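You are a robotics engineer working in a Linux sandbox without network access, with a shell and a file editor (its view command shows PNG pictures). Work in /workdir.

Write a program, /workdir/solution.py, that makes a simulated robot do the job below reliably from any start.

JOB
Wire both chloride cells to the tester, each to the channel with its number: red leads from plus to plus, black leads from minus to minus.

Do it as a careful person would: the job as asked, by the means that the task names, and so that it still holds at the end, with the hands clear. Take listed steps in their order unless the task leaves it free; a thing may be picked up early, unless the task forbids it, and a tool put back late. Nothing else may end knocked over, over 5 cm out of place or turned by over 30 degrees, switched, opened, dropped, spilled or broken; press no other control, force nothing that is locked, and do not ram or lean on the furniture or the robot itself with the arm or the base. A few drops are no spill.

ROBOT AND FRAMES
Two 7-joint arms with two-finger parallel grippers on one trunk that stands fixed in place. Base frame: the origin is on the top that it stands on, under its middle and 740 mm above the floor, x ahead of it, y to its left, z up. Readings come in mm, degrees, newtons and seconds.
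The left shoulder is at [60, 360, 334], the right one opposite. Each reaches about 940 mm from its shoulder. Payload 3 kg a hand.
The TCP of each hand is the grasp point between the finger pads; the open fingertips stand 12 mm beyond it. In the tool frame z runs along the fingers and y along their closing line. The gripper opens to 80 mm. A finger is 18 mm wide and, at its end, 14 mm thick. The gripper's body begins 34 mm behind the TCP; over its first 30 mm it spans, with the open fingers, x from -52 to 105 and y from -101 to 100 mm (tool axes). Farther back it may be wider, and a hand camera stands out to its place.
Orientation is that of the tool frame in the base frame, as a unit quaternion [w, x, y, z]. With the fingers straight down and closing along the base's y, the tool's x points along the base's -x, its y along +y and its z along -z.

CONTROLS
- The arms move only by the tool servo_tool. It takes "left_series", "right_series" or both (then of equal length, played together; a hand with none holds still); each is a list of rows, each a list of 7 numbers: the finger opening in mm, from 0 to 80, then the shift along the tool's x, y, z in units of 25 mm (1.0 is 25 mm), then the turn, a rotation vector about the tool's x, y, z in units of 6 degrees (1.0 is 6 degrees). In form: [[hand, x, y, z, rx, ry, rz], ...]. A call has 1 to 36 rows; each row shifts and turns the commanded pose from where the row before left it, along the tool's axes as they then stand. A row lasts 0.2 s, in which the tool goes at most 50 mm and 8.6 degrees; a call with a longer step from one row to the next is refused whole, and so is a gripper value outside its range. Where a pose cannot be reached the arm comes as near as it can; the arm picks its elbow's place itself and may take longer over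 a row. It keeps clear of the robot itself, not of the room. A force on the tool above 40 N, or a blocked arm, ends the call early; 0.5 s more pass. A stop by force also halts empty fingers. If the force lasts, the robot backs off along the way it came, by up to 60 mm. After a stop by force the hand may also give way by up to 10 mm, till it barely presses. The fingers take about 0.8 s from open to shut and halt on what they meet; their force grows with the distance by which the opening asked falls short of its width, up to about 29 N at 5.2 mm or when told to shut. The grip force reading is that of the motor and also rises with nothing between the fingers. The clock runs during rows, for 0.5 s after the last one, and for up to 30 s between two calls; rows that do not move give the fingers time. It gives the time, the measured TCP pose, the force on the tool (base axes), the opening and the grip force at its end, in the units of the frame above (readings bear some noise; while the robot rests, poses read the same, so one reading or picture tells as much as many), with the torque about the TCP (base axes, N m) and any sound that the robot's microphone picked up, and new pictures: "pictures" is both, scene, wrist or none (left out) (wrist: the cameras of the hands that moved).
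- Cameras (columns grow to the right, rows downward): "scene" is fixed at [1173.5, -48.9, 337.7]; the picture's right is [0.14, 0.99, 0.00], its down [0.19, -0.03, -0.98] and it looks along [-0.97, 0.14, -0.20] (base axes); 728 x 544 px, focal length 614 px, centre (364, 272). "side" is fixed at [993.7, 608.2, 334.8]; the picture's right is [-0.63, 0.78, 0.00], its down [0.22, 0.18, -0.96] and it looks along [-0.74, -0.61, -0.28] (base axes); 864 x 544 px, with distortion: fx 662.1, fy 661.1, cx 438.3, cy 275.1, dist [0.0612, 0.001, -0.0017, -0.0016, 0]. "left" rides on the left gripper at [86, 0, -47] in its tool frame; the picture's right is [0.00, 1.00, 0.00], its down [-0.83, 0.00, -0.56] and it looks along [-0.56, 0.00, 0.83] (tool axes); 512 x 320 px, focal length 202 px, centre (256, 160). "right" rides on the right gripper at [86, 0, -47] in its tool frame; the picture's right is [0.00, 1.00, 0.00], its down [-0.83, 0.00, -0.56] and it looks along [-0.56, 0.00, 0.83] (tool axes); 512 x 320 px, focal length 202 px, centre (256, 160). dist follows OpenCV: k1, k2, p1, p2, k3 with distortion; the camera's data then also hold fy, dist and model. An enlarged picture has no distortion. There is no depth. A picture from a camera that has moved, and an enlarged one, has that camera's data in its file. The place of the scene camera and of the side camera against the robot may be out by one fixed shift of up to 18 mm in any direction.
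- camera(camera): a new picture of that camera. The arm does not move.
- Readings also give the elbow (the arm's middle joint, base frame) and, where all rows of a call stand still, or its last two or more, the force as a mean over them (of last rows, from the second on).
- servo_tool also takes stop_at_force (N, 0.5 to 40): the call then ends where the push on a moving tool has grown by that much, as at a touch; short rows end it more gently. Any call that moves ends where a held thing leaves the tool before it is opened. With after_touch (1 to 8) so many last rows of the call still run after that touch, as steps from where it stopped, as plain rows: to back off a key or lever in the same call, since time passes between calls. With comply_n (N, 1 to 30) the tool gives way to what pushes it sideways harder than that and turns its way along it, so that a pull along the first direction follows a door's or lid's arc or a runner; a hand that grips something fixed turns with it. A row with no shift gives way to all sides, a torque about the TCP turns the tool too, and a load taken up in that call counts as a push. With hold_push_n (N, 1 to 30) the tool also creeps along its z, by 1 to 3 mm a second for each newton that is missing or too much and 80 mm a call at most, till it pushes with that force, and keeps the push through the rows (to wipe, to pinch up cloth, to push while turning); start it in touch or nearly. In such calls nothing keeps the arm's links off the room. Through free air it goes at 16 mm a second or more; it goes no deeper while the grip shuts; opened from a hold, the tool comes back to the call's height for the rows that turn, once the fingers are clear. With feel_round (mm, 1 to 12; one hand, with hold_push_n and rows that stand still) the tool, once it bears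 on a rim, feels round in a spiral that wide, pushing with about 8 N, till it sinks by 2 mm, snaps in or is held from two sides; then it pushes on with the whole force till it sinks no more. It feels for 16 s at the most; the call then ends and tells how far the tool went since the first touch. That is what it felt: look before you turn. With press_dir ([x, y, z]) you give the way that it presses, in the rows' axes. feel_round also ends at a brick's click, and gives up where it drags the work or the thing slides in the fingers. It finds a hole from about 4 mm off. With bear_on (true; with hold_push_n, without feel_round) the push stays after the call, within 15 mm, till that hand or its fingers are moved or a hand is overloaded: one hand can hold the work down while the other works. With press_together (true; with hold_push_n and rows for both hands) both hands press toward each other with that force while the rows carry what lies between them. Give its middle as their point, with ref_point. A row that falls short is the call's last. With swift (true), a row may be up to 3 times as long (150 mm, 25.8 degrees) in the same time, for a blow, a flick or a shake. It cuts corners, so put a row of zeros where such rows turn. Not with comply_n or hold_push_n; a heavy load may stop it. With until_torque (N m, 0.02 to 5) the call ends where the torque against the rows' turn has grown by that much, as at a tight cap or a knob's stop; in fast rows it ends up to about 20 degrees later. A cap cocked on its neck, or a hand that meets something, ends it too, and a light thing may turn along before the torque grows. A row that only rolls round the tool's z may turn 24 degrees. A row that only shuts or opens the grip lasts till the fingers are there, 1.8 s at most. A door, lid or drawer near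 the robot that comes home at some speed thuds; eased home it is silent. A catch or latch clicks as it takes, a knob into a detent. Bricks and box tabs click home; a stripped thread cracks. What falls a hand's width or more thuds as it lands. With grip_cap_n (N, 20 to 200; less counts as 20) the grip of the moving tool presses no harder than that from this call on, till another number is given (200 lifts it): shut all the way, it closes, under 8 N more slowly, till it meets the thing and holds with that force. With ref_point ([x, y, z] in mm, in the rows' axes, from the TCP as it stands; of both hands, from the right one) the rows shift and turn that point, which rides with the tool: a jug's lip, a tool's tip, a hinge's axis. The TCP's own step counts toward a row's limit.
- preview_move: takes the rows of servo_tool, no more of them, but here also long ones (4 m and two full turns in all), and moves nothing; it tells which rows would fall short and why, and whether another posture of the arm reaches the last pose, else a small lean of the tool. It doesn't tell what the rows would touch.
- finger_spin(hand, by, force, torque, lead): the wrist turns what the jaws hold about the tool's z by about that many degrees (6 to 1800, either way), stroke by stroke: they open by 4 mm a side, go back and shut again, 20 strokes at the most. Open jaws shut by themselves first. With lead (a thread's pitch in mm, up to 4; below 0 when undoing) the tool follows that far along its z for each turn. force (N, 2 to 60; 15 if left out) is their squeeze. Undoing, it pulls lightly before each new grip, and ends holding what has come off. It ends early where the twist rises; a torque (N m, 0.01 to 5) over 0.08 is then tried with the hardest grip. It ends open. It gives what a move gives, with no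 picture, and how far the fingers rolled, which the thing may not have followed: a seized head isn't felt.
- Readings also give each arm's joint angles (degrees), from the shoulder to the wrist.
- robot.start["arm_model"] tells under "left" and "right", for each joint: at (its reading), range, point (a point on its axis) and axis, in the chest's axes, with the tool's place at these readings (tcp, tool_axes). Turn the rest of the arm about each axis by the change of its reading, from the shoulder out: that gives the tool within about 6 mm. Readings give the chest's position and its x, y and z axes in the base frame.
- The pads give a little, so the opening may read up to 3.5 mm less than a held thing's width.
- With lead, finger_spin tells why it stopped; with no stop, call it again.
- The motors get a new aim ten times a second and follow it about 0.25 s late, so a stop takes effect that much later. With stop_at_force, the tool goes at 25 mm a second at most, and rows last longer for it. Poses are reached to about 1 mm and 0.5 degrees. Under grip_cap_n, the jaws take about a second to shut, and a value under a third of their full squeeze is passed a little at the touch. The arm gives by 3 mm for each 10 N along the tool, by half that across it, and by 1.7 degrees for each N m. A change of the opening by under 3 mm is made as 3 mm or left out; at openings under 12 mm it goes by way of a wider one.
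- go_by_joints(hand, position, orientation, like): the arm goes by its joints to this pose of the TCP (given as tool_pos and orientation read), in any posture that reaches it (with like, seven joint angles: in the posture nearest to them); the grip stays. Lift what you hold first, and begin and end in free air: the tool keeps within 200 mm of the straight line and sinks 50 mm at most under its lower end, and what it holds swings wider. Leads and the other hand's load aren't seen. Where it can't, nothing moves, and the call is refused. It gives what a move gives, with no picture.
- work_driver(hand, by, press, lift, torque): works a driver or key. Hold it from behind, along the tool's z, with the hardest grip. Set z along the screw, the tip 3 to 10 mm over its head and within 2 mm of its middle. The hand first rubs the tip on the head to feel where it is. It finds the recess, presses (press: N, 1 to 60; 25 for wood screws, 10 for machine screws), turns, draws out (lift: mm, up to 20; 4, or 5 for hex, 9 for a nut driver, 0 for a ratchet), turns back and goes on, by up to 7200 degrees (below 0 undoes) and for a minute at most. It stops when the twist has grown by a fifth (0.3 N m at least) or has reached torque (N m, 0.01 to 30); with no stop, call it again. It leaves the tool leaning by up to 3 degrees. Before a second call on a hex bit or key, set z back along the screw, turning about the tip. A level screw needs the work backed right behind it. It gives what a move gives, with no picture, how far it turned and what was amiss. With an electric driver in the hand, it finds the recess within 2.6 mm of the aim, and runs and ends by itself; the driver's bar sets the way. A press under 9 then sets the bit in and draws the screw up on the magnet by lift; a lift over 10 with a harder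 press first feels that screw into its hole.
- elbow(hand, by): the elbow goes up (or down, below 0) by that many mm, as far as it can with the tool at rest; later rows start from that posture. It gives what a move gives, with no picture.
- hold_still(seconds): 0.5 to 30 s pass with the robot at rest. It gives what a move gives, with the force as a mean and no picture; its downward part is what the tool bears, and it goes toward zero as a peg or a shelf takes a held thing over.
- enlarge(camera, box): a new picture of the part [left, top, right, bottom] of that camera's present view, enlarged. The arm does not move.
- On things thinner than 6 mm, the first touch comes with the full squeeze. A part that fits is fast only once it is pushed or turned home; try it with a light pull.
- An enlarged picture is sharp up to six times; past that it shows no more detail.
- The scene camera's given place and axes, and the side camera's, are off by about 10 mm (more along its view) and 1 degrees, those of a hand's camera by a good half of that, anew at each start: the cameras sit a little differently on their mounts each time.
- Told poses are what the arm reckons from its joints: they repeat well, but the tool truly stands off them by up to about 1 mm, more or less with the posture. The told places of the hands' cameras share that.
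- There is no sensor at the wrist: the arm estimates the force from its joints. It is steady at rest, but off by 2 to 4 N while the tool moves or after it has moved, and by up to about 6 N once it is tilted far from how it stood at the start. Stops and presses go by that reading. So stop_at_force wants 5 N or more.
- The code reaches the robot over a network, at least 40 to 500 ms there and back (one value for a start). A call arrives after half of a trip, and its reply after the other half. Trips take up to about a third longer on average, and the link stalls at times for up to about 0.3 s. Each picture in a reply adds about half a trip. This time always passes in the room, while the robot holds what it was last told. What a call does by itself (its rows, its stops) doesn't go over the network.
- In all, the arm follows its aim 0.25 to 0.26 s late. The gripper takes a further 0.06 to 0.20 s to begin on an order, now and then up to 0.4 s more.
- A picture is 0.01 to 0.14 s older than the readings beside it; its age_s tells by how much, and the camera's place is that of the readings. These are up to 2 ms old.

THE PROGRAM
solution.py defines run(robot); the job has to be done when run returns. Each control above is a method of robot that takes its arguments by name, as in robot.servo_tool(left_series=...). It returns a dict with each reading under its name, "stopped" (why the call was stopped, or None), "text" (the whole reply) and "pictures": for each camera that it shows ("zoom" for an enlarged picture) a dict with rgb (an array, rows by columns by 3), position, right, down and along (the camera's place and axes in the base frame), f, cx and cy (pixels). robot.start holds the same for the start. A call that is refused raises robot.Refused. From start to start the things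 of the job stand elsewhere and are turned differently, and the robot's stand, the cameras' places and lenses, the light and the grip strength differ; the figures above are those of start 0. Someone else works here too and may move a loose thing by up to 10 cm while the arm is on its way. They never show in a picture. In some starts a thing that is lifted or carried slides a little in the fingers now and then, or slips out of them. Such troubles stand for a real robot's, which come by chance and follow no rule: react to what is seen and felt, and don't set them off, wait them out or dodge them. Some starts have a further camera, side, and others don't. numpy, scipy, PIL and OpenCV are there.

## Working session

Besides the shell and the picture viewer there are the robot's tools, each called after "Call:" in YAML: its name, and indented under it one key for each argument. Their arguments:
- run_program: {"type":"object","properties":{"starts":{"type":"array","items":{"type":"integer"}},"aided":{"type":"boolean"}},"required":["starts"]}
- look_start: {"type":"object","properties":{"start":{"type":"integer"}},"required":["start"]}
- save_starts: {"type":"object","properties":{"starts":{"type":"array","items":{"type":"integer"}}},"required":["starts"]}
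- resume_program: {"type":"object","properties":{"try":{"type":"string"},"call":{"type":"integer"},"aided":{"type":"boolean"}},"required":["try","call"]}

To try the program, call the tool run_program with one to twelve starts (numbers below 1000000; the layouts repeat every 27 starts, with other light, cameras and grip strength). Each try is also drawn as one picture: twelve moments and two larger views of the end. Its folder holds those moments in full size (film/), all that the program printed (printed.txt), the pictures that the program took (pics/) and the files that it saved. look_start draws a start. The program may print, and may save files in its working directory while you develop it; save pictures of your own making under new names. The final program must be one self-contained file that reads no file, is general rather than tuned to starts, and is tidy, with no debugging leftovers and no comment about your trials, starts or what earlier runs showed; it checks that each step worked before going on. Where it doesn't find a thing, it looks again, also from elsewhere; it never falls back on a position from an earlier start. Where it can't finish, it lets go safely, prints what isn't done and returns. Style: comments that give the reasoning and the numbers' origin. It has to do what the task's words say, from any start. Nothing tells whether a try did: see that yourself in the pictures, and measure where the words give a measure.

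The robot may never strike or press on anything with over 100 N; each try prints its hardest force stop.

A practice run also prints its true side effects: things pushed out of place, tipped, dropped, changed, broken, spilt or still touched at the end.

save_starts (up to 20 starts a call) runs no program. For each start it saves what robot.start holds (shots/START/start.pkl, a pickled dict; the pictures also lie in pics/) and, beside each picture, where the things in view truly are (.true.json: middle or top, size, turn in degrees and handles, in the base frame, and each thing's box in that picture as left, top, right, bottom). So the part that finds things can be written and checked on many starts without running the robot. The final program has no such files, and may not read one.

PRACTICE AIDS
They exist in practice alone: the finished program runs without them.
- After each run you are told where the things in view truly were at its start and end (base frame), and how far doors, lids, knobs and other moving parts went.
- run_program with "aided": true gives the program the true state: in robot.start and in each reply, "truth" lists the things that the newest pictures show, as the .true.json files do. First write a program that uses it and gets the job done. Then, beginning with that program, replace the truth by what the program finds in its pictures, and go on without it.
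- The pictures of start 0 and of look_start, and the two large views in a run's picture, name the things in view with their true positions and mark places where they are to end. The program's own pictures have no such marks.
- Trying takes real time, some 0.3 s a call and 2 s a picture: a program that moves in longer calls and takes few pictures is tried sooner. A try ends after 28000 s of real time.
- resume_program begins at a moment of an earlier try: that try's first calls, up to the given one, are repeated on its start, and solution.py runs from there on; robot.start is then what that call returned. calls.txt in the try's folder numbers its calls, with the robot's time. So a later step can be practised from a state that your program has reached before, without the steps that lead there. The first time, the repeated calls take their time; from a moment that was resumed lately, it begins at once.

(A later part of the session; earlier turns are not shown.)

Call:
run_program:
  starts: [6,7,8,9,10,11,12,13,14,15,16,17]
  aided: true

```text
start 6: the program ran to its end; ended at 1132 s after 665 calls; force stops 10, the hardest at 57 N; side effects: none; picture: runs/019_start6/film.png
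truly, at the start (base frame, mm): black lead middle [492.0, -128.0, 3.0]; black plug middle [377.0, -171.0, 7.0], turned 80.0 degrees; black plug middle [398.0, -49.0, 7.0], turned 80.0 degrees; red lead middle [524.0, -35.0, 4.0]; red plug middle [438.0, -122.0, 6.0], turned 106.0 degrees; red plug middle [405.0, -3.0, 7.0], turned 105.0 degrees; black lead middle [498.0, 188.0, 3.0]; black plug middle [403.0, 110.0, 7.0], turned 99.0 degrees; black plug middle [383.0, 232.0, 7.0], turned 99.0 degrees; red lead middle [461.0, 393.0, 3.0]; red plug middle [367.0, 315.0, 7.0], turned 99.0 degrees; red plug middle [347.0, 438.0, 7.0], turned 99.0 degrees; chloride cell middle [237.0, 314.0, 72.0], turned 78.0 degrees
truly, at the end (base frame, mm): black lead middle [357.0, -220.0, 40.0]; black plug middle [309.0, -371.0, 45.0], turned 64.0 degrees; black plug middle [327.0, -51.0, 45.0], turned 86.0 degrees; red lead middle [390.0, -147.0, 33.0]; red plug middle [358.0, -291.0, 45.0], turned 61.0 degrees; red plug middle [326.0, 13.0, 45.0], turned 89.0 degrees; black lead middle [419.0, 172.0, 23.0]; black plug middle [326.0, 87.0, 45.0], turned 90.0 degrees; black plug middle [314.0, 260.0, 45.0], turned 85.0 degrees; red lead middle [420.0, 252.0, 25.0]; red plug middle [326.0, 149.0, 45.0], turned 90.0 degrees; red plug middle [323.0, 355.0, 45.0], turned 85.0 degrees; chloride cell middle [243.0, 314.0, 72.0], turned 85.0 degrees; chloride cell middle [265.0, -293.0, 72.0], turned 60.0 degrees
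ct: the plug is not where it was seen
connect: the plug is not where it was seen
connect: the right hand was stopped: stopped in row 8 (right hand): the force on the tool passed its limit at 40 N (the readings are from after the stop); the commanded pose is now the measured one
connect: the plug is not where it was seen
confirm: the right hand was stopped: stopped in row 12 (right hand): the force on the tool passed its limit at 40 N (the readings are from after the stop); the commanded pose is now the measured one
connect: the plug is not where it was seen
connect: the right hand was stopped: stopped in row 10 (right hand): the force on the tool passed its limit at 40 N (the readings are from after the stop); the commanded pose is now the measured one
connect: the plug is not where it was seen
connect: the plug is not where it was seen
connect: the right hand was stopped: stopped in row 11 (right hand): the force on the tool passed its limit at 40 N (the readings are from after the stop); the commanded pose is now the measured one
connect: the right hand was stopped: stopped in row 10 (right hand): the force on the tool passed its limit at 42 N (the readings are from after the stop); the commanded pose is now the measured one
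confirm: the plug at channel 1 plus is not home
confirm: a housing is not where it was seen
confirm: the plug at channel 1 minus is not home
connect: the plug is not where it was seen
connect: the plug is not where it was seen
connect: the plug is not where it was seen
connect: the plug is not where it was seen
connect: the plug is not where it was seen
connect: the right hand was stopped: stopped in row 9 (right hand): the force on the tool passed its limit at 40 N (the readings are from after the stop); the commanded pose is now the measured one
connect: the plug is not where it was seen
connect: the left hand was stopped: stopped in row 19 (left hand): the force on the tool passed its limit at 57 N (the readings are from after the stop); the commanded pose is now the measured one
connect: the plug is not where it was seen
connect: the left hand was stopped: stopped in row 21 (left hand): the force on the tool passed its limit at 40 N (the readings are from after the stop); the commanded pose is now the measured one
connect: the plug is not where it was seen
connect: the plug is not where it was seen
confirm: a housing is not where it was seen
Not done: the plug at cell 1 minus, the plug at channel 1 minus, the plug at cell 1 plus

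start 7: the program ran to its end; ended at 565 s after 379 calls; force stops 0; side effects: none; picture: runs/019_start7/film.png
truly, at the start (base frame, mm): black lead middle [540.0, -200.0, 4.0]; black plug middle [418.0, -213.0, 7.0], turned 65.0 degrees; black plug middle [469.0, -98.0, 7.0], turned 64.0 degrees; red lead middle [504.0, -98.0, 3.0]; red plug middle [393.0, -150.0, 7.0], turned 85.0 degrees; red plug middle [403.0, -26.0, 7.0], turned 82.0 degrees; black lead middle [487.0, 29.0, 3.0]; black plug middle [364.0, 38.0, 7.0], turned 55.0 degrees; black plug middle [435.0, 140.0, 7.0], turned 55.0 degrees; red lead middle [506.0, 292.0, 3.0]; red plug middle [385.0, 272.0, 7.0], turned 69.0 degrees; red plug middle [430.0, 388.0, 7.0], turned 69.0 degrees; chloride cell middle [256.0, 264.0, 72.0], turned 78.0 degrees
truly, at the end (base frame, mm): black lead middle [425.0, -201.0, 26.0]; black plug middle [339.0, -319.0, 45.0], turned 99.0 degrees; black plug middle [326.0, -99.0, 45.0], turned 90.0 degrees; red lead middle [423.0, -125.0, 22.0]; red plug middle [325.0, -225.0, 45.0], turned 98.0 degrees; red plug middle [326.0, -37.0, 45.0], turned 90.0 degrees; black lead middle [425.0, 113.0, 23.0]; black plug middle [326.0, 37.0, 45.0], turned 90.0 degrees; black plug middle [326.0, 205.0, 45.0], turned 80.0 degrees; red lead middle [430.0, 191.0, 23.0]; red plug middle [326.0, 99.0, 45.0], turned 90.0 degrees; red plug middle [342.0, 298.0, 45.0], turned 80.0 degrees; chloride cell middle [257.0, -284.0, 72.0], turned 99.0 degrees; chloride cell middle [259.0, 265.0, 72.0], turned 80.0 degrees
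connect: the plug does not snap in
Both cells are wired to their channels.

start 8: the program ran to its end; ended at 454 s after 283 calls; force stops 0; side effects: none; picture: runs/019_start8/film.png
truly, at the start (base frame, mm): black lead middle [508.0, -204.0, 3.0]; black plug middle [389.0, -234.0, 7.0], turned 74.0 degrees; black plug middle [423.0, -116.0, 7.0], turned 74.0 degrees; red lead middle [508.0, 105.0, 3.0]; red plug middle [414.0, 34.0, 7.0], turned 97.0 degrees; red plug middle [391.0, 152.0, 7.0], turned 93.0 degrees; black lead middle [537.0, 124.0, 4.0]; black plug middle [421.0, 81.0, 7.0], turned 83.0 degrees; black plug middle [442.0, 199.0, 7.0], turned 80.0 degrees; red lead middle [479.0, 506.0, 3.0]; red plug middle [397.0, 415.0, 7.0], turned 108.0 degrees; red plug middle [359.0, 534.0, 7.0], turned 108.0 degrees; chloride cell middle [270.0, 406.0, 72.0], turned 89.0 degrees
truly, at the end (base frame, mm): black lead middle [359.0, -85.0, 26.0]; black plug middle [237.0, -179.0, 45.0], turned 73.0 degrees; black plug middle [326.0, 51.0, 45.0], turned 90.0 degrees; red lead middle [385.0, -4.0, 26.0]; red plug middle [266.0, -88.0, 45.0], turned 73.0 degrees; red plug middle [326.0, 113.0, 45.0], turned 90.0 degrees; black lead middle [435.0, 267.0, 21.0]; black plug middle [327.0, 187.0, 45.0], turned 90.0 degrees; black plug middle [346.0, 356.0, 45.0], turned 89.0 degrees; red lead middle [433.0, 344.0, 27.0]; red plug middle [327.0, 249.0, 45.0], turned 90.0 degrees; red plug middle [347.0, 451.0, 45.0], turned 88.0 degrees; chloride cell middle [270.0, 406.0, 72.0], turned 89.0 degrees
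Both cells are wired to their channels.

start 9: the program ran to its end; ended at 424 s after 294 calls; force stops 0; side effects: none; picture: runs/019_start9/film.png
truly, at the start (base frame, mm): black lead middle [595.0, -263.0, 1.0]; black plug middle [474.0, -283.0, 7.0], turned 69.0 degrees; black plug middle [518.0, -168.0, 7.0], turned 69.0 degrees; red lead middle [519.0, 53.0, 3.0]; red plug middle [406.0, 6.0, 7.0], turned 82.0 degrees; red plug middle [423.0, 129.0, 7.0], turned 82.0 degrees; black lead middle [545.0, 128.0, 4.0]; black plug middle [442.0, 60.0, 7.0], turned 95.0 degrees; black plug middle [436.0, 183.0, 7.0], turned 93.0 degrees; red lead middle [622.0, 333.0, -5.0]; red plug middle [541.0, 241.0, 7.0], turned 108.0 degrees; red plug middle [504.0, 358.0, 6.0], turned 108.0 degrees; chloride cell middle [223.0, -216.0, 72.0], turned 103.0 degrees; chloride cell middle [263.0, 302.0, 72.0], turned 87.0 degrees
truly, at the end (base frame, mm): black lead middle [410.0, -159.0, 22.0]; black plug middle [311.0, -263.0, 45.0], turned 92.0 degrees; black plug middle [326.0, -49.0, 45.0], turned 90.0 degrees; red lead middle [415.0, -74.0, 25.0]; red plug middle [309.0, -169.0, 45.0], turned 92.0 degrees; red plug middle [326.0, 13.0, 45.0], turned 90.0 degrees; black lead middle [430.0, 165.0, 22.0]; black plug middle [326.0, 87.0, 45.0], turned 90.0 degrees; black plug middle [336.0, 250.0, 45.0], turned 87.0 degrees; red lead middle [430.0, 244.0, 27.0]; red plug middle [326.0, 149.0, 45.0], turned 90.0 degrees; red plug middle [341.0, 345.0, 45.0], turned 86.0 degrees; chloride cell middle [262.0, 302.0, 72.0], turned 87.0 degrees
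Both cells are wired to their channels.

start 10: the program ran to its end; ended at 504 s after 336 calls; force stops 3, the hardest at 52 N; side effects: none; picture: runs/019_start10/film.png
truly, at the start (base frame, mm): black lead middle [541.0, -295.0, 3.0]; black plug middle [485.0, -404.0, 7.0], turned 123.0 degrees; black plug middle [419.0, -300.0, 7.0], turned 123.0 degrees; red lead middle [516.0, -134.0, 3.0]; red plug middle [437.0, -227.0, 7.0], turned 109.0 degrees; red plug middle [396.0, -110.0, 7.0], turned 109.0 degrees; black lead middle [525.0, 54.0, 3.0]; black plug middle [440.0, -35.0, 7.0], turned 106.0 degrees; black plug middle [406.0, 85.0, 7.0], turned 106.0 degrees; red lead middle [620.0, 178.0, -3.0]; red plug middle [506.0, 137.0, 6.0], turned 80.0 degrees; red plug middle [527.0, 258.0, 7.0], turned 80.0 degrees; chloride cell middle [268.0, -300.0, 72.0], turned 84.0 degrees
truly, at the end (base frame, mm): black lead middle [425.0, -208.0, 36.0]; black plug middle [350.0, -335.0, 45.0], turned 95.0 degrees; black plug middle [326.0, -149.0, 45.0], turned 90.0 degrees; red lead middle [434.0, -157.0, 22.0]; red plug middle [341.0, -241.0, 45.0], turned 94.0 degrees; red plug middle [326.0, -87.0, 45.0], turned 90.0 degrees; black lead middle [417.0, 79.0, 22.0]; black plug middle [326.0, -13.0, 45.0], turned 90.0 degrees; black plug middle [313.0, 171.0, 45.0], turned 87.0 degrees; red lead middle [415.0, 159.0, 26.0]; red plug middle [326.0, 49.0, 45.0], turned 91.0 degrees; red plug middle [318.0, 266.0, 45.0], turned 87.0 degrees; chloride cell middle [269.0, -294.0, 72.0], turned 95.0 degrees; chloride cell middle [239.0, 223.0, 72.0], turned 87.0 degrees
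connect: the right hand was stopped: stopped in row 3 (right hand): the force on the tool passed its limit at 52 N (the readings are from after the stop); the commanded pose is now the measured one
connect: the right hand was stopped: stopped in row 4 (right hand): the force on the tool passed its limit at 45 N (the readings are from after the stop); the commanded pose is now the measured one
confirm: the plug at channel 1 minus is not home
Both cells are wired to their channels.

start 11: the program ran to its end; ended at 504 s after 306 calls; force stops 0; side effects: none; picture: runs/019_start11/film.png
truly, at the start (base frame, mm): black lead middle [446.0, -546.0, 3.0]; black plug middle [323.0, -545.0, 7.0], turned 59.0 degrees; black plug middle [386.0, -439.0, 7.0], turned 59.0 degrees; red lead middle [480.0, -233.0, 3.0]; red plug middle [381.0, -304.0, 7.0], turned 96.0 degrees; red plug middle [369.0, -181.0, 7.0], turned 96.0 degrees; black lead middle [556.0, -171.0, 4.0]; black plug middle [446.0, -227.0, 6.0], turned 88.0 degrees; black plug middle [454.0, -104.0, 7.0], turned 87.0 degrees; red lead middle [450.0, 141.0, 3.0]; red plug middle [369.0, 49.0, 7.0], turned 108.0 degrees; red plug middle [330.0, 166.0, 7.0], turned 108.0 degrees; chloride cell middle [254.0, -420.0, 72.0], turned 98.0 degrees; chloride cell middle [189.0, 116.0, 72.0], turned 93.0 degrees
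truly, at the end (base frame, mm): black lead middle [427.0, -348.0, 25.0]; black plug middle [337.0, -456.0, 45.0], turned 98.0 degrees; black plug middle [327.0, -249.0, 45.0], turned 90.0 degrees; red lead middle [423.0, -269.0, 23.0]; red plug middle [323.0, -362.0, 45.0], turned 98.0 degrees; red plug middle [326.0, -187.0, 45.0], turned 90.0 degrees; black lead middle [392.0, 2.0, 28.0]; black plug middle [326.0, -113.0, 45.0], turned 90.0 degrees; black plug middle [278.0, 94.0, 45.0], turned 101.0 degrees; red lead middle [373.0, 84.0, 27.0]; red plug middle [326.0, -51.0, 45.0], turned 90.0 degrees; red plug middle [260.0, 187.0, 45.0], turned 101.0 degrees; chloride cell middle [254.0, -420.0, 72.0], turned 98.0 degrees
Both cells are wired to their channels.

start 12: the program ran to its end; ended at 371 s after 255 calls; force stops 0; side effects: none; picture: runs/019_start12/film.png
truly, at the start (base frame, mm): black lead middle [520.0, -284.0, 3.0]; black plug middle [399.0, -307.0, 7.0], turned 71.0 degrees; black plug middle [440.0, -190.0, 7.0], turned 71.0 degrees; red lead middle [478.0, -63.0, 3.0]; red plug middle [380.0, -138.0, 7.0], turned 97.0 degrees; red plug middle [365.0, -15.0, 7.0], turned 97.0 degrees; black lead middle [489.0, 118.0, 3.0]; black plug middle [371.0, 85.0, 7.0], turned 75.0 degrees; black plug middle [403.0, 205.0, 7.0], turned 75.0 degrees; red lead middle [537.0, 377.0, 3.0]; red plug middle [452.0, 288.0, 7.0], turned 106.0 degrees; red plug middle [418.0, 408.0, 7.0], turned 106.0 degrees; chloride cell middle [264.0, 326.0, 72.0], turned 92.0 degrees
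truly, at the end (base frame, mm): black lead middle [397.0, -170.0, 27.0]; black plug middle [289.0, -263.0, 45.0], turned 77.0 degrees; black plug middle [326.0, -49.0, 45.0], turned 90.0 degrees; red lead middle [413.0, -87.0, 22.0]; red plug middle [311.0, -171.0, 45.0], turned 78.0 degrees; red plug middle [326.0, 13.0, 45.0], turned 90.0 degrees; black lead middle [430.0, 181.0, 22.0]; black plug middle [326.0, 87.0, 45.0], turned 90.0 degrees; black plug middle [343.0, 282.0, 45.0], turned 92.0 degrees; red lead middle [423.0, 261.0, 28.0]; red plug middle [326.0, 149.0, 45.0], turned 90.0 degrees; red plug middle [338.0, 377.0, 45.0], turned 93.0 degrees; chloride cell middle [264.0, 326.0, 72.0], turned 92.0 degrees
Both cells are wired to their channels.

start 13: the program ran to its end; ended at 488 s after 299 calls; force stops 0; side effects: none; picture: runs/019_start13/film.png
truly, at the start (base frame, mm): black lead middle [510.0, -340.0, 3.0]; black plug middle [407.0, -407.0, 7.0], turned 92.0 degrees; black plug middle [402.0, -283.0, 7.0], turned 92.0 degrees; red lead middle [515.0, -178.0, 3.0]; red plug middle [416.0, -249.0, 7.0], turned 95.0 degrees; red plug middle [404.0, -126.0, 7.0], turned 95.0 degrees; black lead middle [489.0, -9.0, 3.0]; black plug middle [374.0, -50.0, 7.0], turned 79.0 degrees; black plug middle [397.0, 71.0, 7.0], turned 79.0 degrees; red lead middle [478.0, 270.0, 3.0]; red plug middle [426.0, 159.0, 7.0], turned 125.0 degrees; red plug middle [356.0, 261.0, 7.0], turned 125.0 degrees; chloride cell middle [254.0, -305.0, 72.0], turned 89.0 degrees; chloride cell middle [215.0, 236.0, 72.0], turned 61.0 degrees
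truly, at the end (base frame, mm): black lead middle [422.0, -251.0, 28.0]; black plug middle [329.0, -354.0, 45.0], turned 89.0 degrees; black plug middle [326.0, -149.0, 45.0], turned 90.0 degrees; red lead middle [427.0, -174.0, 22.0]; red plug middle [332.0, -259.0, 45.0], turned 89.0 degrees; red plug middle [326.0, -87.0, 45.0], turned 90.0 degrees; black lead middle [402.0, 93.0, 33.0]; black plug middle [326.0, -13.0, 45.0], turned 90.0 degrees; black plug middle [292.0, 204.0, 45.0], turned 79.0 degrees; red lead middle [406.0, 170.0, 31.0]; red plug middle [328.0, 49.0, 45.0], turned 90.0 degrees; red plug middle [309.0, 297.0, 45.0], turned 80.0 degrees; chloride cell middle [254.0, -305.0, 72.0], turned 89.0 degrees; chloride cell middle [226.0, 265.0, 72.0], turned 79.0 degrees
connect: the plug has slipped in the fingers
Both cells are wired to their channels.

start 14: the program ran to its end; ended at 530 s after 305 calls; force stops 0; side effects: none; picture: runs/019_start14/film.png
truly, at the start (base frame, mm): black lead middle [430.0, -350.0, 3.0]; black plug middle [308.0, -359.0, 7.0], turned 64.0 degrees; black plug middle [362.0, -248.0, 7.0], turned 64.0 degrees; red lead middle [515.0, -67.0, 3.0]; red plug middle [425.0, -150.0, 7.0], turned 103.0 degrees; red plug middle [398.0, -30.0, 7.0], turned 103.0 degrees; black lead middle [544.0, 95.0, 3.0]; black plug middle [430.0, 47.0, 7.0], turned 82.0 degrees; black plug middle [447.0, 170.0, 7.0], turned 82.0 degrees; red lead middle [511.0, 289.0, 3.0]; red plug middle [388.0, 299.0, 7.0], turned 55.0 degrees; red plug middle [459.0, 401.0, 7.0], turned 55.0 degrees; chloride cell middle [249.0, 335.0, 72.0], turned 84.0 degrees
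truly, at the end (base frame, mm): black lead middle [397.0, -169.0, 25.0]; black plug middle [290.0, -265.0, 45.0], turned 81.0 degrees; black plug middle [326.0, -49.0, 45.0], turned 90.0 degrees; red lead middle [413.0, -85.0, 25.0]; red plug middle [305.0, -171.0, 45.0], turned 81.0 degrees; red plug middle [328.0, 13.0, 45.0], turned 90.0 degrees; black lead middle [418.0, 178.0, 21.0]; black plug middle [326.0, 87.0, 45.0], turned 90.0 degrees; black plug middle [319.0, 280.0, 45.0], turned 84.0 degrees; red lead middle [419.0, 259.0, 25.0]; red plug middle [327.0, 149.0, 45.0], turned 89.0 degrees; red plug middle [329.0, 375.0, 45.0], turned 84.0 degrees; chloride cell middle [248.0, 335.0, 72.0], turned 84.0 degrees
Both cells are wired to their channels.

start 15: the program ran to its end; ended at 518 s after 303 calls; force stops 12, the hardest at 61 N; side effects: none; picture: runs/019_start15/film.png
truly, at the start (base frame, mm): black lead middle [529.0, -171.0, 3.0]; black plug middle [406.0, -173.0, 7.0], turned 60.0 degrees; black plug middle [467.0, -65.0, 7.0], turned 60.0 degrees; red lead middle [475.0, 59.0, 3.0]; red plug middle [371.0, -7.0, 7.0], turned 92.0 degrees; red plug middle [366.0, 117.0, 7.0], turned 92.0 degrees; black lead middle [506.0, 263.0, 3.0]; black plug middle [419.0, 176.0, 7.0], turned 104.0 degrees; black plug middle [388.0, 296.0, 7.0], turned 104.0 degrees; red lead middle [595.0, 393.0, 1.0]; red plug middle [482.0, 345.0, 6.0], turned 83.0 degrees; red plug middle [497.0, 467.0, 7.0], turned 83.0 degrees; chloride cell middle [267.0, 427.0, 72.0], turned 83.0 degrees; chloride cell middle [180.0, -105.0, 72.0], turned 117.0 degrees
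truly, at the end (base frame, mm): black lead middle [382.0, -78.0, 27.0]; black plug middle [270.0, -192.0, 45.0], turned 90.0 degrees; black plug middle [326.0, 51.0, 45.0], turned 90.0 degrees; red lead middle [389.0, 1.0, 25.0]; red plug middle [270.0, -97.0, 45.0], turned 90.0 degrees; red plug middle [326.0, 113.0, 45.0], turned 90.0 degrees; black lead middle [364.0, 191.0, 76.0]; black plug middle [329.0, 187.0, 45.0], turned 89.0 degrees; black plug middle [308.0, 317.0, 45.0], turned 52.0 degrees; red lead middle [461.0, 306.0, 15.0]; red plug middle [374.0, 316.0, 6.0], turned 47.0 degrees; red plug middle [365.0, 393.0, 45.0], turned 52.0 degrees; chloride cell middle [275.0, 402.0, 72.0], turned 52.0 degrees
): the force on the tool passed its limit at 49 N (the readings are from after the stop); the commanded pose is now the measured one
confirm: a housing is not where it was seen
confirm: the left hand was stopped: stopped in row 9 (left hand): the force on the tool passed its limit at 47 N (the readings are from after the stop); the commanded pose is now the measured one
confirm: the left hand was stopped: stopped in row 4 (left hand): the force on the tool passed its limit at 51 N (the readings are from after the stop); the commanded pose is now the measured one
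confirm: the left hand was stopped: stopped in row 3 (left hand): the force on the tool passed its limit at 61 N (the readings are from after the stop); the commanded pose is now the measured one
confirm: the left hand was stopped: stopped in row 3 (left hand): the force on the tool passed its limit at 46 N (the readings are from after the stop); the commanded pose is now the measured one
confirm: the left hand was stopped: stopped in row 10 (left hand): the force on the tool passed its limit at 46 N (the readings are from after the stop); the commanded pose is now the measured one
confirm: the left hand was stopped: stopped in row 3 (left hand): the force on the tool passed its limit at 43 N (the readings are from after the stop); the commanded pose is now the measured one
confirm: the left hand was stopped: stopped in row 3 (left hand): the force on the tool passed its limit at 44 N (the readings are from after the stop); the commanded pose is now the measured one
confirm: the left hand was stopped: stopped in row 3 (left hand): the force on the tool passed its limit at 44 N (the readings are from after the stop); the commanded pose is now the measured one
confirm: the plug at channel 2 plus is not home
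confirm: the left hand was stopped: stopped in row 10 (left hand): the force on the tool passed its limit at 56 N (the readings are from after the stop); the commanded pose is now the measured one
confirm: the left hand was stopped: stopped in row 4 (left hand): the force on the tool passed its limit at 46 N (the readings are from after the stop); the commanded pose is now the measured one
confirm: the left hand was stopped: stopped in row 4 (left hand): the force on the tool passed its limit at 46 N (the readings are from after the stop); the commanded pose is now the measured one
Not done: the plug at cell 1 minus, the plug at channel 1 minus, the plug at cell 1 plus, the plug at channel 2 plus

start 16: the program ran to its end; ended at 440 s after 300 calls; force stops 0; side effects: none; picture: runs/019_start16/film.png
truly, at the start (base frame, mm): black lead middle [544.0, 43.0, 3.0]; black plug middle [483.0, -64.0, 7.0], turned 120.0 degrees; black plug middle [421.0, 43.0, 7.0], turned 120.0 degrees; red lead middle [470.0, 52.0, 4.0]; red plug middle [364.0, -9.0, 7.0], turned 90.0 degrees; red plug middle [364.0, 114.0, 7.0], turned 90.0 degrees; black lead middle [554.0, 210.0, 3.0]; black plug middle [453.0, 140.0, 7.0], turned 94.0 degrees; black plug middle [444.0, 264.0, 7.0], turned 94.0 degrees; red lead middle [473.0, 466.0, 3.0]; red plug middle [386.0, 380.0, 7.0], turned 105.0 degrees; red plug middle [355.0, 499.0, 7.0], turned 105.0 degrees; chloride cell middle [236.0, 414.0, 72.0], turned 94.0 degrees
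truly, at the end (base frame, mm): black lead middle [410.0, -56.0, 23.0]; black plug middle [309.0, -162.0, 45.0], turned 92.0 degrees; black plug middle [326.0, 51.0, 45.0], turned 90.0 degrees; red lead middle [415.0, 21.0, 26.0]; red plug middle [307.0, -68.0, 45.0], turned 91.0 degrees; red plug middle [326.0, 113.0, 45.0], turned 90.0 degrees; black lead middle [418.0, 283.0, 23.0]; black plug middle [327.0, 187.0, 45.0], turned 90.0 degrees; black plug middle [316.0, 372.0, 45.0], turned 94.0 degrees; red lead middle [408.0, 366.0, 27.0]; red plug middle [326.0, 249.0, 45.0], turned 90.0 degrees; red plug middle [308.0, 467.0, 45.0], turned 94.0 degrees; chloride cell middle [236.0, 414.0, 72.0], turned 94.0 degrees
Both cells are wired to their channels.

start 17: the program ran to its end; ended at 507 s after 303 calls; force stops 0; side effects: none; picture: runs/019_start17/film.png
truly, at the start (base frame, mm): black lead middle [545.0, -392.0, 3.0]; black plug middle [452.0, -472.0, 7.0], turned 100.0 degrees; black plug middle [430.0, -350.0, 7.0], turned 100.0 degrees; red lead middle [546.0, -194.0, 3.0]; red plug middle [458.0, -280.0, 7.0], turned 104.0 degrees; red plug middle [428.0, -160.0, 7.0], turned 104.0 degrees; black lead middle [520.0, -32.0, 3.0]; black plug middle [419.0, -102.0, 7.0], turned 94.0 degrees; black plug middle [410.0, 22.0, 7.0], turned 94.0 degrees; red lead middle [497.0, 113.0, 3.0]; red plug middle [375.0, 111.0, 7.0], turned 61.0 degrees; red plug middle [435.0, 219.0, 7.0], turned 61.0 degrees; chloride cell middle [257.0, -409.0, 72.0], turned 97.0 degrees
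truly, at the end (base frame, mm): black lead middle [428.0, -351.0, 26.0]; black plug middle [338.0, -447.0, 45.0], turned 97.0 degrees; black plug middle [326.0, -249.0, 45.0], turned 90.0 degrees; red lead middle [426.0, -264.0, 23.0]; red plug middle [326.0, -352.0, 45.0], turned 97.0 degrees; red plug middle [327.0, -187.0, 45.0], turned 90.0 degrees; black lead middle [374.0, -23.0, 22.0]; black plug middle [326.0, -113.0, 45.0], turned 90.0 degrees; black plug middle [234.0, 46.0, 45.0], turned 79.0 degrees; red lead middle [380.0, 58.0, 23.0]; red plug middle [326.0, -51.0, 45.0], turned 90.0 degrees; red plug middle [251.0, 140.0, 45.0], turned 79.0 degrees; chloride cell middle [257.0, -409.0, 72.0], turned 97.0 degrees
Both cells are wired to their channels.
```

```bash
cd /workdir && cat > tmp/lg.sh <<'EOF'
#!/bin/bash
# high-level log of a run: lg.sh run [from] [to]
grep -E -v '^ *[0-9.]+ c[0-9]+ v[0-9]+      [lr] ' runs/$1/log.txt | awk -v a=${2:-0} -v b=${3:-99999} '$1>=a && $1<=b' | grep -v -E 'plug_grip|fit_held' | cut -c1-${4:-170}
EOF
cat > tmp/ll.sh <<'EOF'
#!/bin/bash
awk -v a=${2:-0} -v b=${3:-99999} '$1>=a && $1<=b' runs/$1/log.txt | sed -e 's/stopped in row \([0-9]*\) ([a-z]* hand): the force on the tool/STOP\1/' -e 's/changed by as much.*//' -e 's/(the readings.*//' | cut -c1-${4:-170}
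EOF
chmod +x tmp/*.sh; tmp/lg.sh 019_start10 0 200 | head -40; grep -n "passed its limit" runs/019_start10/log.txt | cut -c1-140
```

```text
  19.9 c12 v5 calibrate [[view, view, view, view], H[322.6 -49.8   0. ]] -> [[-3.  -4.3 -2.9  0.3  0.2  0.9], H[314.6 -50.   -0.1]]
  25.3 c16 v7 find_cell [-1] -> [H[ 332.4 -307.1   -6.4], view]
  40.1 c25 v11 calibrate [[view, view, view, view], H[314.6 -50.   -0.1]] -> [[ 0.6  1.9 -6.3 -0.7  0.1 -0.2], H[315.9 -50.2  -0.4]]
  45.1 c29 v13 find_cell [1] -> [H[301.8 216.8  -5.9], view]
  45.1 c29 v13 survey [] -> None
  63.6 c40 v18 loose_ends [map[2], Wire(cell 1 minus), [Plug(b [ 476.4 -412.3] 36 s1.00), Plug(b [ 407.5 -307. ] 30 s0.98)]]
  63.6 c40 v18 find_lead [Wire(cell 1 minus)] -> [map[2], [Plug(b [ 476.4 -412.3] 36 s1.00), Plug(b [ 407.5 -307. ] 30 s0.98)]]
  67.0 c42 v19 hover_look [map[2], Plug(b [ 476.4 -412.3] 36 s1.00)] -> [Plug(b [ 476.2 -410.2] 33 s1.00), True]
  72.8 c45 v19 pinch [Pose([ 497.1 -396.9   15. ] y33 l40), [10.4, 13.6]] -> None
  75.4 c47 v20 follow_housing [H[ 332.4 -307.1   -6.4]] -> 0.1
  77.2 c49 v21 line_up [cell 1 minus, [13.6  0.5 22.4]] -> [14.  -1.7 22.7]
  81.0 c51 v21 find_hole [cell 1 minus, [14.  -1.7 22.7]] -> None
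  89.4 c55 v21 push_home [cell 1 minus, [14.  -1.7 22.7]] -> None
  94.1 c59 v22 follow_housing [H[ 332.5 -307.    -6.4]] -> 0.1
  94.1 c60 v23 inspect [cell 1 minus] -> -1.0
  94.1 c60 v23 confirm [Wire(cell 1 minus), cell 1 minus] -> None
  96.9 c62 v24 loose_ends [map[3, 61, 61], Wire(cell 1 minus), [Plug(b [ 404.8 -303.6] 24 s0.99)]]
  96.9 c62 v24 find_lead [Wire(cell 1 minus)] -> [map[3, 61, 61], [Plug(b [ 404.8 -303.6] 24 s0.99)]]
 100.1 c64 v25 hover_look [map[3, 61, 61], Plug(b [ 404.8 -303.6] 24 s0.99)] -> [Plug(b [ 407.5 -304.1] 26 s1.00), True]
 106.2 c67 v25 pinch [Pose([ 429.9 -293.4   15. ] y26 l40), [10.4, 13.6]] -> None
 109.3 c69 v26 follow_housing [H[315.9 -50.2  -0.4]] -> 1.2
 111.0 c71 v27 line_up [channel 1 minus, [13.5 -0.2 22.4]] -> [14.5 -1.4 23.3]
 116.0 c74 v27 find_hole [channel 1 minus, [14.5 -1.4 23.3]] -> None
 125.0 c79 v27 push_home [channel 1 minus, [14.5 -1.4 23.3]] -> None
 129.6 c83 v28 follow_housing [H[314.8 -50.3  -0.1]] -> 0.2
 129.6 c84 v29 inspect [channel 1 minus] -> -0.2
 129.6 c84 v29 confirm [Wire(cell 1 minus), channel 1 minus] -> None
 132.5 c86 v30 loose_ends [map[2, 29, 31], Wire(cell 1 plus), [Plug(r [ 382.2 -114.1] 18 s1.00), Plug(r [ 426.2 -230.1] 18 s1.00)]]
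 132.5 c86 v30 find_lead [Wire(cell 1 plus)] -> [map[2, 29, 31], [Plug(r [ 382.2 -114.1] 18 s1.00), Plug(r [ 426.2 -230.1] 18 s1.00)]]
 136.1 c88 v31 hover_look [map[2, 29, 31], Plug(r [ 382.2 -114.1] 18 s1.00)] -> [Plug(r [ 386.6 -116.8] 20 s1.00), True]
 141.9 c91 v31 pinch [Pose([ 410.  -108.5   15. ] y20 l40), [10.4, 13.6]] -> None
 144.0 c93 v32 follow_housing [H[314.6 -50.1  -0.2]] -> 0.3
 145.9 c95 v33 line_up [channel 1 plus, [13.4  0.3 22.2]] -> [13.6 -1.1 22.4]
 153.3 c100 v33 find_hole [channel 1 plus, [13.6 -1.1 22.4]] -> None
 168.2 c107 v33 push_home [channel 1 plus, [13.6 -1.1 22.4]] -> None
 172.9 c111 v34 follow_housing [H[314.3 -50.1  -0.2]] -> 0.1
 172.9 c112 v35 inspect [channel 1 plus] -> -0.8
 172.9 c112 v35 confirm [Wire(cell 1 plus), channel 1 plus] -> None
 175.7 c114 v36 loose_ends [map[3, 34, 34], Wire(cell 1 plus), [Plug(r [ 426.8 -233.6] 24 s1.00)]]
 175.7 c114 v36 find_lead [Wire(cell 1 plus)] -> [map[3, 34, 34], [Plug(r [ 426.8 -233.6] 24 s1.00)]]
137: 183.8 c118 v37      r nudge<pinch 7 [ 432.6 -235.7   14.4] y21.7 l19.9 w24.1 F [ 2.7 -2.4  2.4] stopped in row 6 (right hand): the forc
145: 196.0 c124 v37      r move<travel<map_bench 8 [ 429.9 -144.9   82. ] y2.9 l25.6 w61.2 F [-7.3 -8.5 -2.7] stopped in row 3 (right hand):
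146: 196.0 c124 v37 find_lead [Wire(cell 1 plus)] !! the right hand was stopped: stopped in row 3 (right hand): the force on the tool passed
147: 196.0 c124 v37 ## connect: the right hand was stopped: stopped in row 3 (right hand): the force on the tool passed its limit at 52 N (t
148: 199.7 c125 v37      r move<travel<map_bench 8 [ 430.4 -153.7   96.2] y4.8 l29.2 w74.5 F [-8.6 -7.9 -3. ] stopped in row 4 (right hand):
149: 199.7 c125 v37 find_lead [Wire(cell 1 plus)] !! the right hand was stopped: stopped in row 4 (right hand): the force on the tool passed
150: 199.7 c125 v37 ## connect: the right hand was stopped: stopped in row 4 (right hand): the force on the tool passed its limit at 45 N (t
```

```bash
cd /workdir && grep -n "passed its limit" runs/019_start6/log.txt runs/019_start15/log.txt | grep -v '##\|!!' | cut -c1-160; grep -c . runs/019_start6/printed.txt; grep -n '##' runs/019_start6/log.txt | head -5 | cut -c1-150;  grep -n '##' runs/019_start15/log.txt | head -5| cut -c1-150
```

```text
runs/019_start6/log.txt:297: 392.1 c240 v54      r move<travel<set_down 8 [ 401.9 -154.    50.4] y0.3 l39.2 w11.2 F [ 4.7  7.3 -2.6] stopped in row 8 (right han
runs/019_start6/log.txt:364: 518.6 c306 v82      r move<travel<pinch 8 [ 369.2 -147.9   73. ] y-0.7 l38.8 w24.1 F [1.6 1.9 2.5] stopped in row 8 (right hand): t
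runs/019_start6/log.txt:463: 628.7 c376 v100      l nudge<pinch 7 [339.1 435.1  15. ] y6.1 l20.2 w23.6 F [-1.9 -1.  -0.6] stopped in row 6 (left hand): the forc
runs/019_start6/log.txt:554: 727.5 c443 v122      r move<travel<inspect 12 [ 399.9 -283.8   99.3] y1.6 l40.2 w80.0 F [-0.5  0.2  3.1] stopped in row 12 (right h
runs/019_start6/log.txt:577: 746.8 c455 v128      r move<travel<pinch 10 [ 390.3 -301.9   52.2] y-8.5 l21.2 w23.9 F [-1.6  1.1  2.8] stopped in row 10 (right ha
runs/019_start6/log.txt:606: 787.1 c476 v137      r move<travel<hover_look 11 [ 358.8 -312.   100.4] y-39.0 l40.1 w79.6 F [ 0.2 -0.8  1.3] stopped in row 11 (ri
runs/019_start6/log.txt:613: 793.5 c479 v138      r move<travel<hover_look 10 [ 399.4 -302.6  109.4] y26.1 l38.7 w79.8 F [-0.8 -0.7  1.8] stopped in row 10 (rig
runs/019_start6/log.txt:706: 892.6 c540 v167      r move<travel<hover_look 9 [ 363.6 -250.2   98.7] y0.6 l39.0 w79.8 F [-1.6 -0.2  2.8] stopped in row 9 (right 
runs/019_start6/log.txt:766: 982.6 c591 v184      l move<travel<hover_look 20 [ 367.  -221.3  107.6] y-0.4 l39.6 w77.3 F [-2.3  4.5  0.3] stopped in row 19 (lef
runs/019_start6/log.txt:787:1019.4 c608 v191      l move<travel<hover_look 21 [ 337.3 -301.1  144.2] y-0.7 l30.3 w80.0 F [-0.5  2.2  1. ] stopped in row 21 (lef
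runs/019_start15/log.txt:304: 426.3 c246 v69      l move<travel<inspect 8 [412.6 432.7  76.7] y-5.6 l41.0 w16.7 F [ -2.  -10.6  -1.8] stopped in row 8 (left han
runs/019_start15/log.txt:317: 436.4 c252 v72      l move<travel<inspect 14 [366.6 150.3  73.6] y-3.7 l41.6 w21.7 F [-3.6 15.5 -3.2] stopped in row 9 (left hand)
runs/019_start15/log.txt:321: 438.9 c253 v72      l move<travel<inspect 4 [372.4 151.1  71.4] y-1.6 l42.1 w21.7 F [-6.9 14.8 -1.6] stopped in row 4 (left hand):
runs/019_start15/log.txt:325: 441.1 c254 v72      l move<travel<inspect 11 [365.1 145.6  68.4] y-1.5 l43.1 w21.6 F [-5.4 15.9 -1.9] stopped in row 3 (left hand)
runs/019_start15/log.txt:329: 443.3 c255 v72      l move<travel<inspect 5 [366.1 145.6  68.9] y-1.0 l43.6 w21.6 F [-2.9 14.2 -3.1] stopped in row 3 (left hand):
runs/019_start15/log.txt:349: 459.5 c268 v80      l move<travel<inspect 14 [370.7 129.2  74.1] y-3.8 l40.6 w21.8 F [ 0.4 15.6 -3.9] stopped in row 10 (left hand
runs/019_start15/log.txt:353: 461.8 c269 v80      l move<travel<inspect 3 [388.9 131.8  75.4] y-1.5 l41.0 w21.7 F [-4.3 15.1 -5.4] stopped in row 3 (left hand):
runs/019_start15/log.txt:357: 463.9 c270 v80      l move<travel<inspect 11 [380.8 126.5  69.1] y-2.4 l41.6 w21.6 F [-2.3 17.9 -2.4] stopped in row 3 (left hand)
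runs/019_start15/log.txt:361: 465.8 c271 v80      l move<travel<inspect 4 [381.2 124.9  69.9] y-2.7 l41.8 w21.6 F [-3.1 14.9 -4.4] stopped in row 3 (left hand):
runs/019_start15/log.txt:397: 505.4 c297 v91      l move<travel<inspect 14 [366.3 102.5  76.3] y-5.8 l40.8 w16.4 F [-0.1  6.  -1.8] stopped in row 10 (left hand
runs/019_start15/log.txt:405: 510.5 c301 v93      l move<travel<inspect 10 [385.5  99.2  74.9] y-1.3 l41.0 w15.3 F [-3.   9.6 -2.7] stopped in row 4 (left hand)
runs/019_start15/log.txt:409: 513.4 c302 v93      l move<travel<inspect 4 [387.3  99.3  73.1] y-1.5 l40.8 w16.0 F [-0.8  8.7 -1.9] stopped in row 4 (left hand):
31
160: 222.0 c141 v34 ## connect: the pin does not find the hole
302: 396.1 c243 v54 ## connect: the right hand was stopped: stopped in row 8 (right hand): the force on the tool passed its limit at 43 N (the reading
309: 402.4 c247 v56 ## connect: the plug is not where it was seen
328: 443.5 c269 v66 ## connect: the plug is not where it was seen
341: 468.6 c282 v72 ## connect: the plug is not where it was seen
307: 426.3 c246 v69 ## confirm: the left hand was stopped: stopped in row 8 (left hand): the force on the tool passed its limit at 49 N (the readings 
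316: 432.4 c251 v72 ## confirm: a housing is not where it was seen
320: 436.4 c252 v72 ## confirm: the left hand was stopped: stopped in row 9 (left hand): the force on the tool passed its limit at 47 N (the readings 
324: 438.9 c253 v72 ## confirm: the left hand was stopped: stopped in row 4 (left hand): the force on the tool passed its limit at 51 N (the readings 
328: 441.1 c254 v72 ## confirm: the left hand was stopped: stopped in row 3 (left hand): the force on the tool passed its limit at 61 N (the readings 
```

```bash
cd /workdir && tmp/ll.sh 019_start10 174 215; echo; tmp/ll.sh 019_start15 400 433
```

```text
 175.7 c113 v35      r move<travel<map_bench 8 [ 562.  -129.9  241. ] y0.0 l36.3 w79.8 F [ 0.7 -1.8  1.6]  
 175.7 c114 v36 loose_ends [map[3, 34, 34], Wire(cell 1 plus), [Plug(r [ 426.8 -233.6] 24 s1.00)]]
 175.7 c114 v36 find_lead [Wire(cell 1 plus)] -> [map[3, 34, 34], [Plug(r [ 426.8 -233.6] 24 s1.00)]]
 175.7 c114 v36 plug_grip [map[3, 34, 34], Plug(r [ 426.8 -233.6] 24 s1.00)] -> None
 179.0 c115 v36      r move<travel<hover_look 8 [ 449.7 -223.2   90. ] y23.8 l40.1 w79.8 F [-0.5 -2.4  0.9]  
 179.0 c116 v37 hover_look [map[3, 34, 34], Plug(r [ 426.8 -233.6] 24 s1.00)] -> [Plug(r [ 428.6 -236.6] 22 s1.00), True]
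 179.0 c116 v37 plug_grip [map[3, 34, 34], Plug(r [ 428.6 -236.6] 22 s1.00)] -> None
 179.0 c116 v37 tug_grip [map[3, 34, 34], Plug(r [ 428.6 -236.6] 22 s1.00)] -> [Pose([ 432.  -235.2   14.4] y22 l20), 8, 0]
 179.0 c116 v37 free_place [map[3, 34, 34], Wire(cell 1 plus), [ 428.6 -259.9], 8, 0.0, 20.0] -> Pose([ 455.6 -133.9   14.4] y0 l20)
 181.9 c117 v37      r move<travel<pinch 6 [ 432.7 -235.7   24.1] y21.8 l19.9 w24.1 F [ 2.1 -3.2  1.2]  
 183.8 c118 v37      r nudge<pinch 7 [ 432.6 -235.7   14.4] y21.7 l19.9 w24.1 F [ 2.7 -2.4  2.4] STOP6 passed its limit at 40 N 
 185.7 c119 v37      r grip<pinch 3 [ 432.6 -235.7   14.4] y21.7 l19.9 w11.2 F [ 2.8 -2.4  2.2]  
 185.7 c119 v37 pinch [Pose([ 432.  -235.2   14.4] y22 l20), [2, 25]] -> None
 188.7 c120 v37      r move<travel<set_down 12 [ 433.3 -136.1   31.5] y1.1 l21.2 w11.2 F [-15.8 -10.1   6.1]  
 190.3 c121 v37      r nudge<set_down<tug 10 [ 431.9 -137.2   28.3] y1.6 l22.1 w11.2 F [-9.  -6.8  6.1] STOP4 
 193.0 c122 v37      r grip<let_go<set_down 3 [ 426.6 -138.3   27.8] y1.6 l23.0 w23.1 F [-4.6 -5.2  4. ]  
 194.3 c123 v37      r move<let_go<set_down 3 [ 432.3 -137.4   57.5] y1.5 l21.9 w23.1 F [-7.7 -6.8 -1.9]  
 194.3 c123 v37 tug [map[3, 34, 34], Wire(cell 1 plus), Plug(r [ 428.6 -236.6] 22 s1.00), cell 1 plus] -> None
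 196.0 c124 v37      r move<travel<map_bench 8 [ 429.9 -144.9   82. ] y2.9 l25.6 w61.2 F [-7.3 -8.5 -2.7] STOP3 passed its limit at 52 N 
 196.0 c124 v37 find_lead [Wire(cell 1 plus)] !! the right hand was stopped: STOP3 passed its limit at 52 N 
 196.0 c124 v37 ## connect: the right hand was stopped: STOP3 passed its limit at 52 N 
 199.7 c125 v37      r move<travel<map_bench 8 [ 430.4 -153.7   96.2] y4.8 l29.2 w74.5 F [-8.6 -7.9 -3. ] STOP4 passed its limit at 45 N 
 199.7 c125 v37 find_lead [Wire(cell 1 plus)] !! the right hand was stopped: STOP4 passed its limit at 45 N 
 199.7 c125 v37 ## connect: the right hand was stopped: STOP4 passed its limit at 45 N 
 203.3 c126 v37      r move<travel<map_bench 8 [ 563.9 -114.2  245.5] y-1.3 l35.1 w80.1 F [-2.2 -2.6  0.3]  pop
 203.3 c127 v38 loose_ends [map[4, 28, 30, 31], Wire(cell 1 plus), [Plug(r [ 420.2 -166.1] 18 s1.00)]]
 203.3 c127 v38 find_lead [Wire(cell 1 plus)] -> [map[4, 28, 30, 31], [Plug(r [ 420.2 -166.1] 18 s1.00)]]
 203.3 c127 v38 plug_grip [map[4, 28, 30, 31], Plug(r [ 420.2 -166.1] 18 s1.00)] -> Pose([ 443.8 -158.5   15. ] y18 l40)
 206.7 c128 v38      r move<travel<hover_look 8 [ 442.4 -157.9   90.7] y18.3 l40.5 w80.1 F [-0.1 -2.   1.2]  
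 206.7 c129 v39 hover_look [map[4, 28, 30, 31], Plug(r [ 420.2 -166.1] 18 s1.00)] -> [Plug(r [ 425.4 -168.8] 21 s1.00), True]
 206.7 c129 v39 plug_grip [map[4, 28, 30, 31], Plug(r [ 425.4 -168.8] 21 s1.00)] -> Pose([ 448.7 -160.1   15. ] y21 l40)
 209.0 c130 v39      r move<travel<pinch 4 [ 449.1 -161.    24. ] y20.3 l39.9 w23.8 F [-0.8 -0.7  1.9]  
 211.1 c131 v39      r nudge<pinch 7 [ 449.1 -160.7   14.9] y20.3 l39.8 w23.8 F [-0.8 -1.7  3.9] STOP7 
 212.8 c132 v39      r grip<pinch 3 [ 449.1 -160.8   14.9] y20.4 l39.8 w11.5 F [-0.7 -1.7  3.2]  
 212.8 c132 v39 pinch [Pose([ 448.7 -160.1   15. ] y21 l40), [10.4, 13.6]] -> None

 401.1 c230 v65      l settle<find_hole 2 [361.4 249.3  53.3] y0.2 l40.2 w11.1 F [-2.2 -0.1  0.3]  
 403.0 c231 v65      l nudge<find_hole 9 [355.5 249.9  53.7] y0.2 l40.2 w11.1 F [-0.5 -0.9 -0.3] STOP6 
 405.0 c232 v65      l nudge<find_hole 6 [347.  249.6  53.8] y0.3 l40.2 w11.1 F [ 2.8 -0.7  1.2]  
 405.0 c232 v65 find_hole [channel 2 plus, [13.7 -1.4 22.8]] -> None
 406.4 c233 v65      l nudge<push_home 3 [345.  249.5  54.1] y0.4 l39.8 w11.1 F [ 7.4 -1.7  2.2]  
 407.5 c234 v65      l nudge<push_home 2 [344.5 249.5  54. ] y0.4 l39.9 w11.1 F [ 9.7 -2.6  4. ]  
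 408.5 c235 v65      l nudge<push_home 1 [343.9 249.5  54.1] y0.2 l39.6 w11.1 F [13.2  0.4  1.8]  
 413.3 c236 v65      l twist<push_home 20 [342.1 249.5  54.4] y0.2 l39.5 w11.1 F [ 7.6 -0.9  4.3]  
 414.6 c237 v65      l nudge<push_home 2 [339.1 249.4  54.3] y0.4 l39.5 w11.1 F [ 8.8 -1.9  3.3]  snap
 414.6 c237 v65 push_home [channel 2 plus, [13.7 -1.4 22.8]] -> None
 416.6 c238 v65      l grip<let_go<insert 3 [339.2 249.5  54.3] y0.4 l39.5 w23.9 F [ 0.4 -0.1  0.1]  
 418.0 c239 v65      l move<let_go<insert 3 [334.3 249.7  81.9] y0.3 l39.9 w24.1 F [-0.2  0.9 -2.7]  
 419.6 c240 v65      l move<travel<inspect 4 [399.4 247.8  83.2] y-0.2 l40.0 w24.1 F [-2.7  0.1  1.2]  
 419.6 c241 v66 follow_housing [H[314.2 149.2   0. ]] -> 0.3
 419.6 c242 v67 inspect [channel 2 plus] -> -1.2
 419.6 c242 v67 confirm [Wire(channel 2 plus), channel 2 plus] -> None
 421.9 c243 v67      l move<travel<inspect 3 [399.4 248.   84.3] y-0.2 l40.0 w24.1 F [-2.7  0.4  0. ]  
 421.9 c244 v68 follow_housing [H[314.2 149.    0. ]] -> 0.3
 421.9 c245 v69 inspect [channel 2 plus] -> -1.2
 421.9 c245 v69 confirm [Wire(channel 2 plus), channel 2 plus] -> None
 426.3 c246 v69      l move<travel<inspect 8 [412.6 432.7  76.7] y-5.6 l41.0 w16.7 F [ -2.  -10.6  -1.8] STOP8 passed its limit at 49 N 
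 426.3 c246 v69 inspect [cell 2 plus] !! the left hand was stopped: STOP8 passed its limit at 49 N 
 426.3 c246 v69 confirm [Wire(channel 2 plus), cell 2 plus] !! the left hand was stopped: STOP8 passed its limit at 49 N 
 426.3 c246 v69 ## confirm: the left hand was stopped: STOP8 passed its limit at 49 N 
 429.3 c247 v69      l move<travel<inspect 9 [399.5 186.1  83.1] y-0.2 l39.6 w23.8 F [0.4 2.5 0.1]  
 429.3 c248 v70 follow_housing [H[314.2 149.2   0. ]] -> 0.4
 429.3 c249 v71 inspect [channel 2 minus] -> -0.5
 429.3 c249 v71 confirm [Wire(channel 2 minus), channel 2 minus] -> None
 432.4 c250 v71      l move<travel<inspect 7 [409.7 361.9  83.4] y-6.6 l39.8 w24.1 F [-0.7 -2.4  0.7]  
 432.4 c251 v72 follow_housing [H[331.  418.6  -6.6]] !! a housing is not where it was seen
 432.4 c251 v72 inspect [cell 2 minus] !! a housing is not where it was seen
 432.4 c251 v72 confirm [Wire(channel 2 minus), cell 2 minus] !! a housing is not where it was seen
 432.4 c251 v72 ## confirm: a housing is not where it was seen
```

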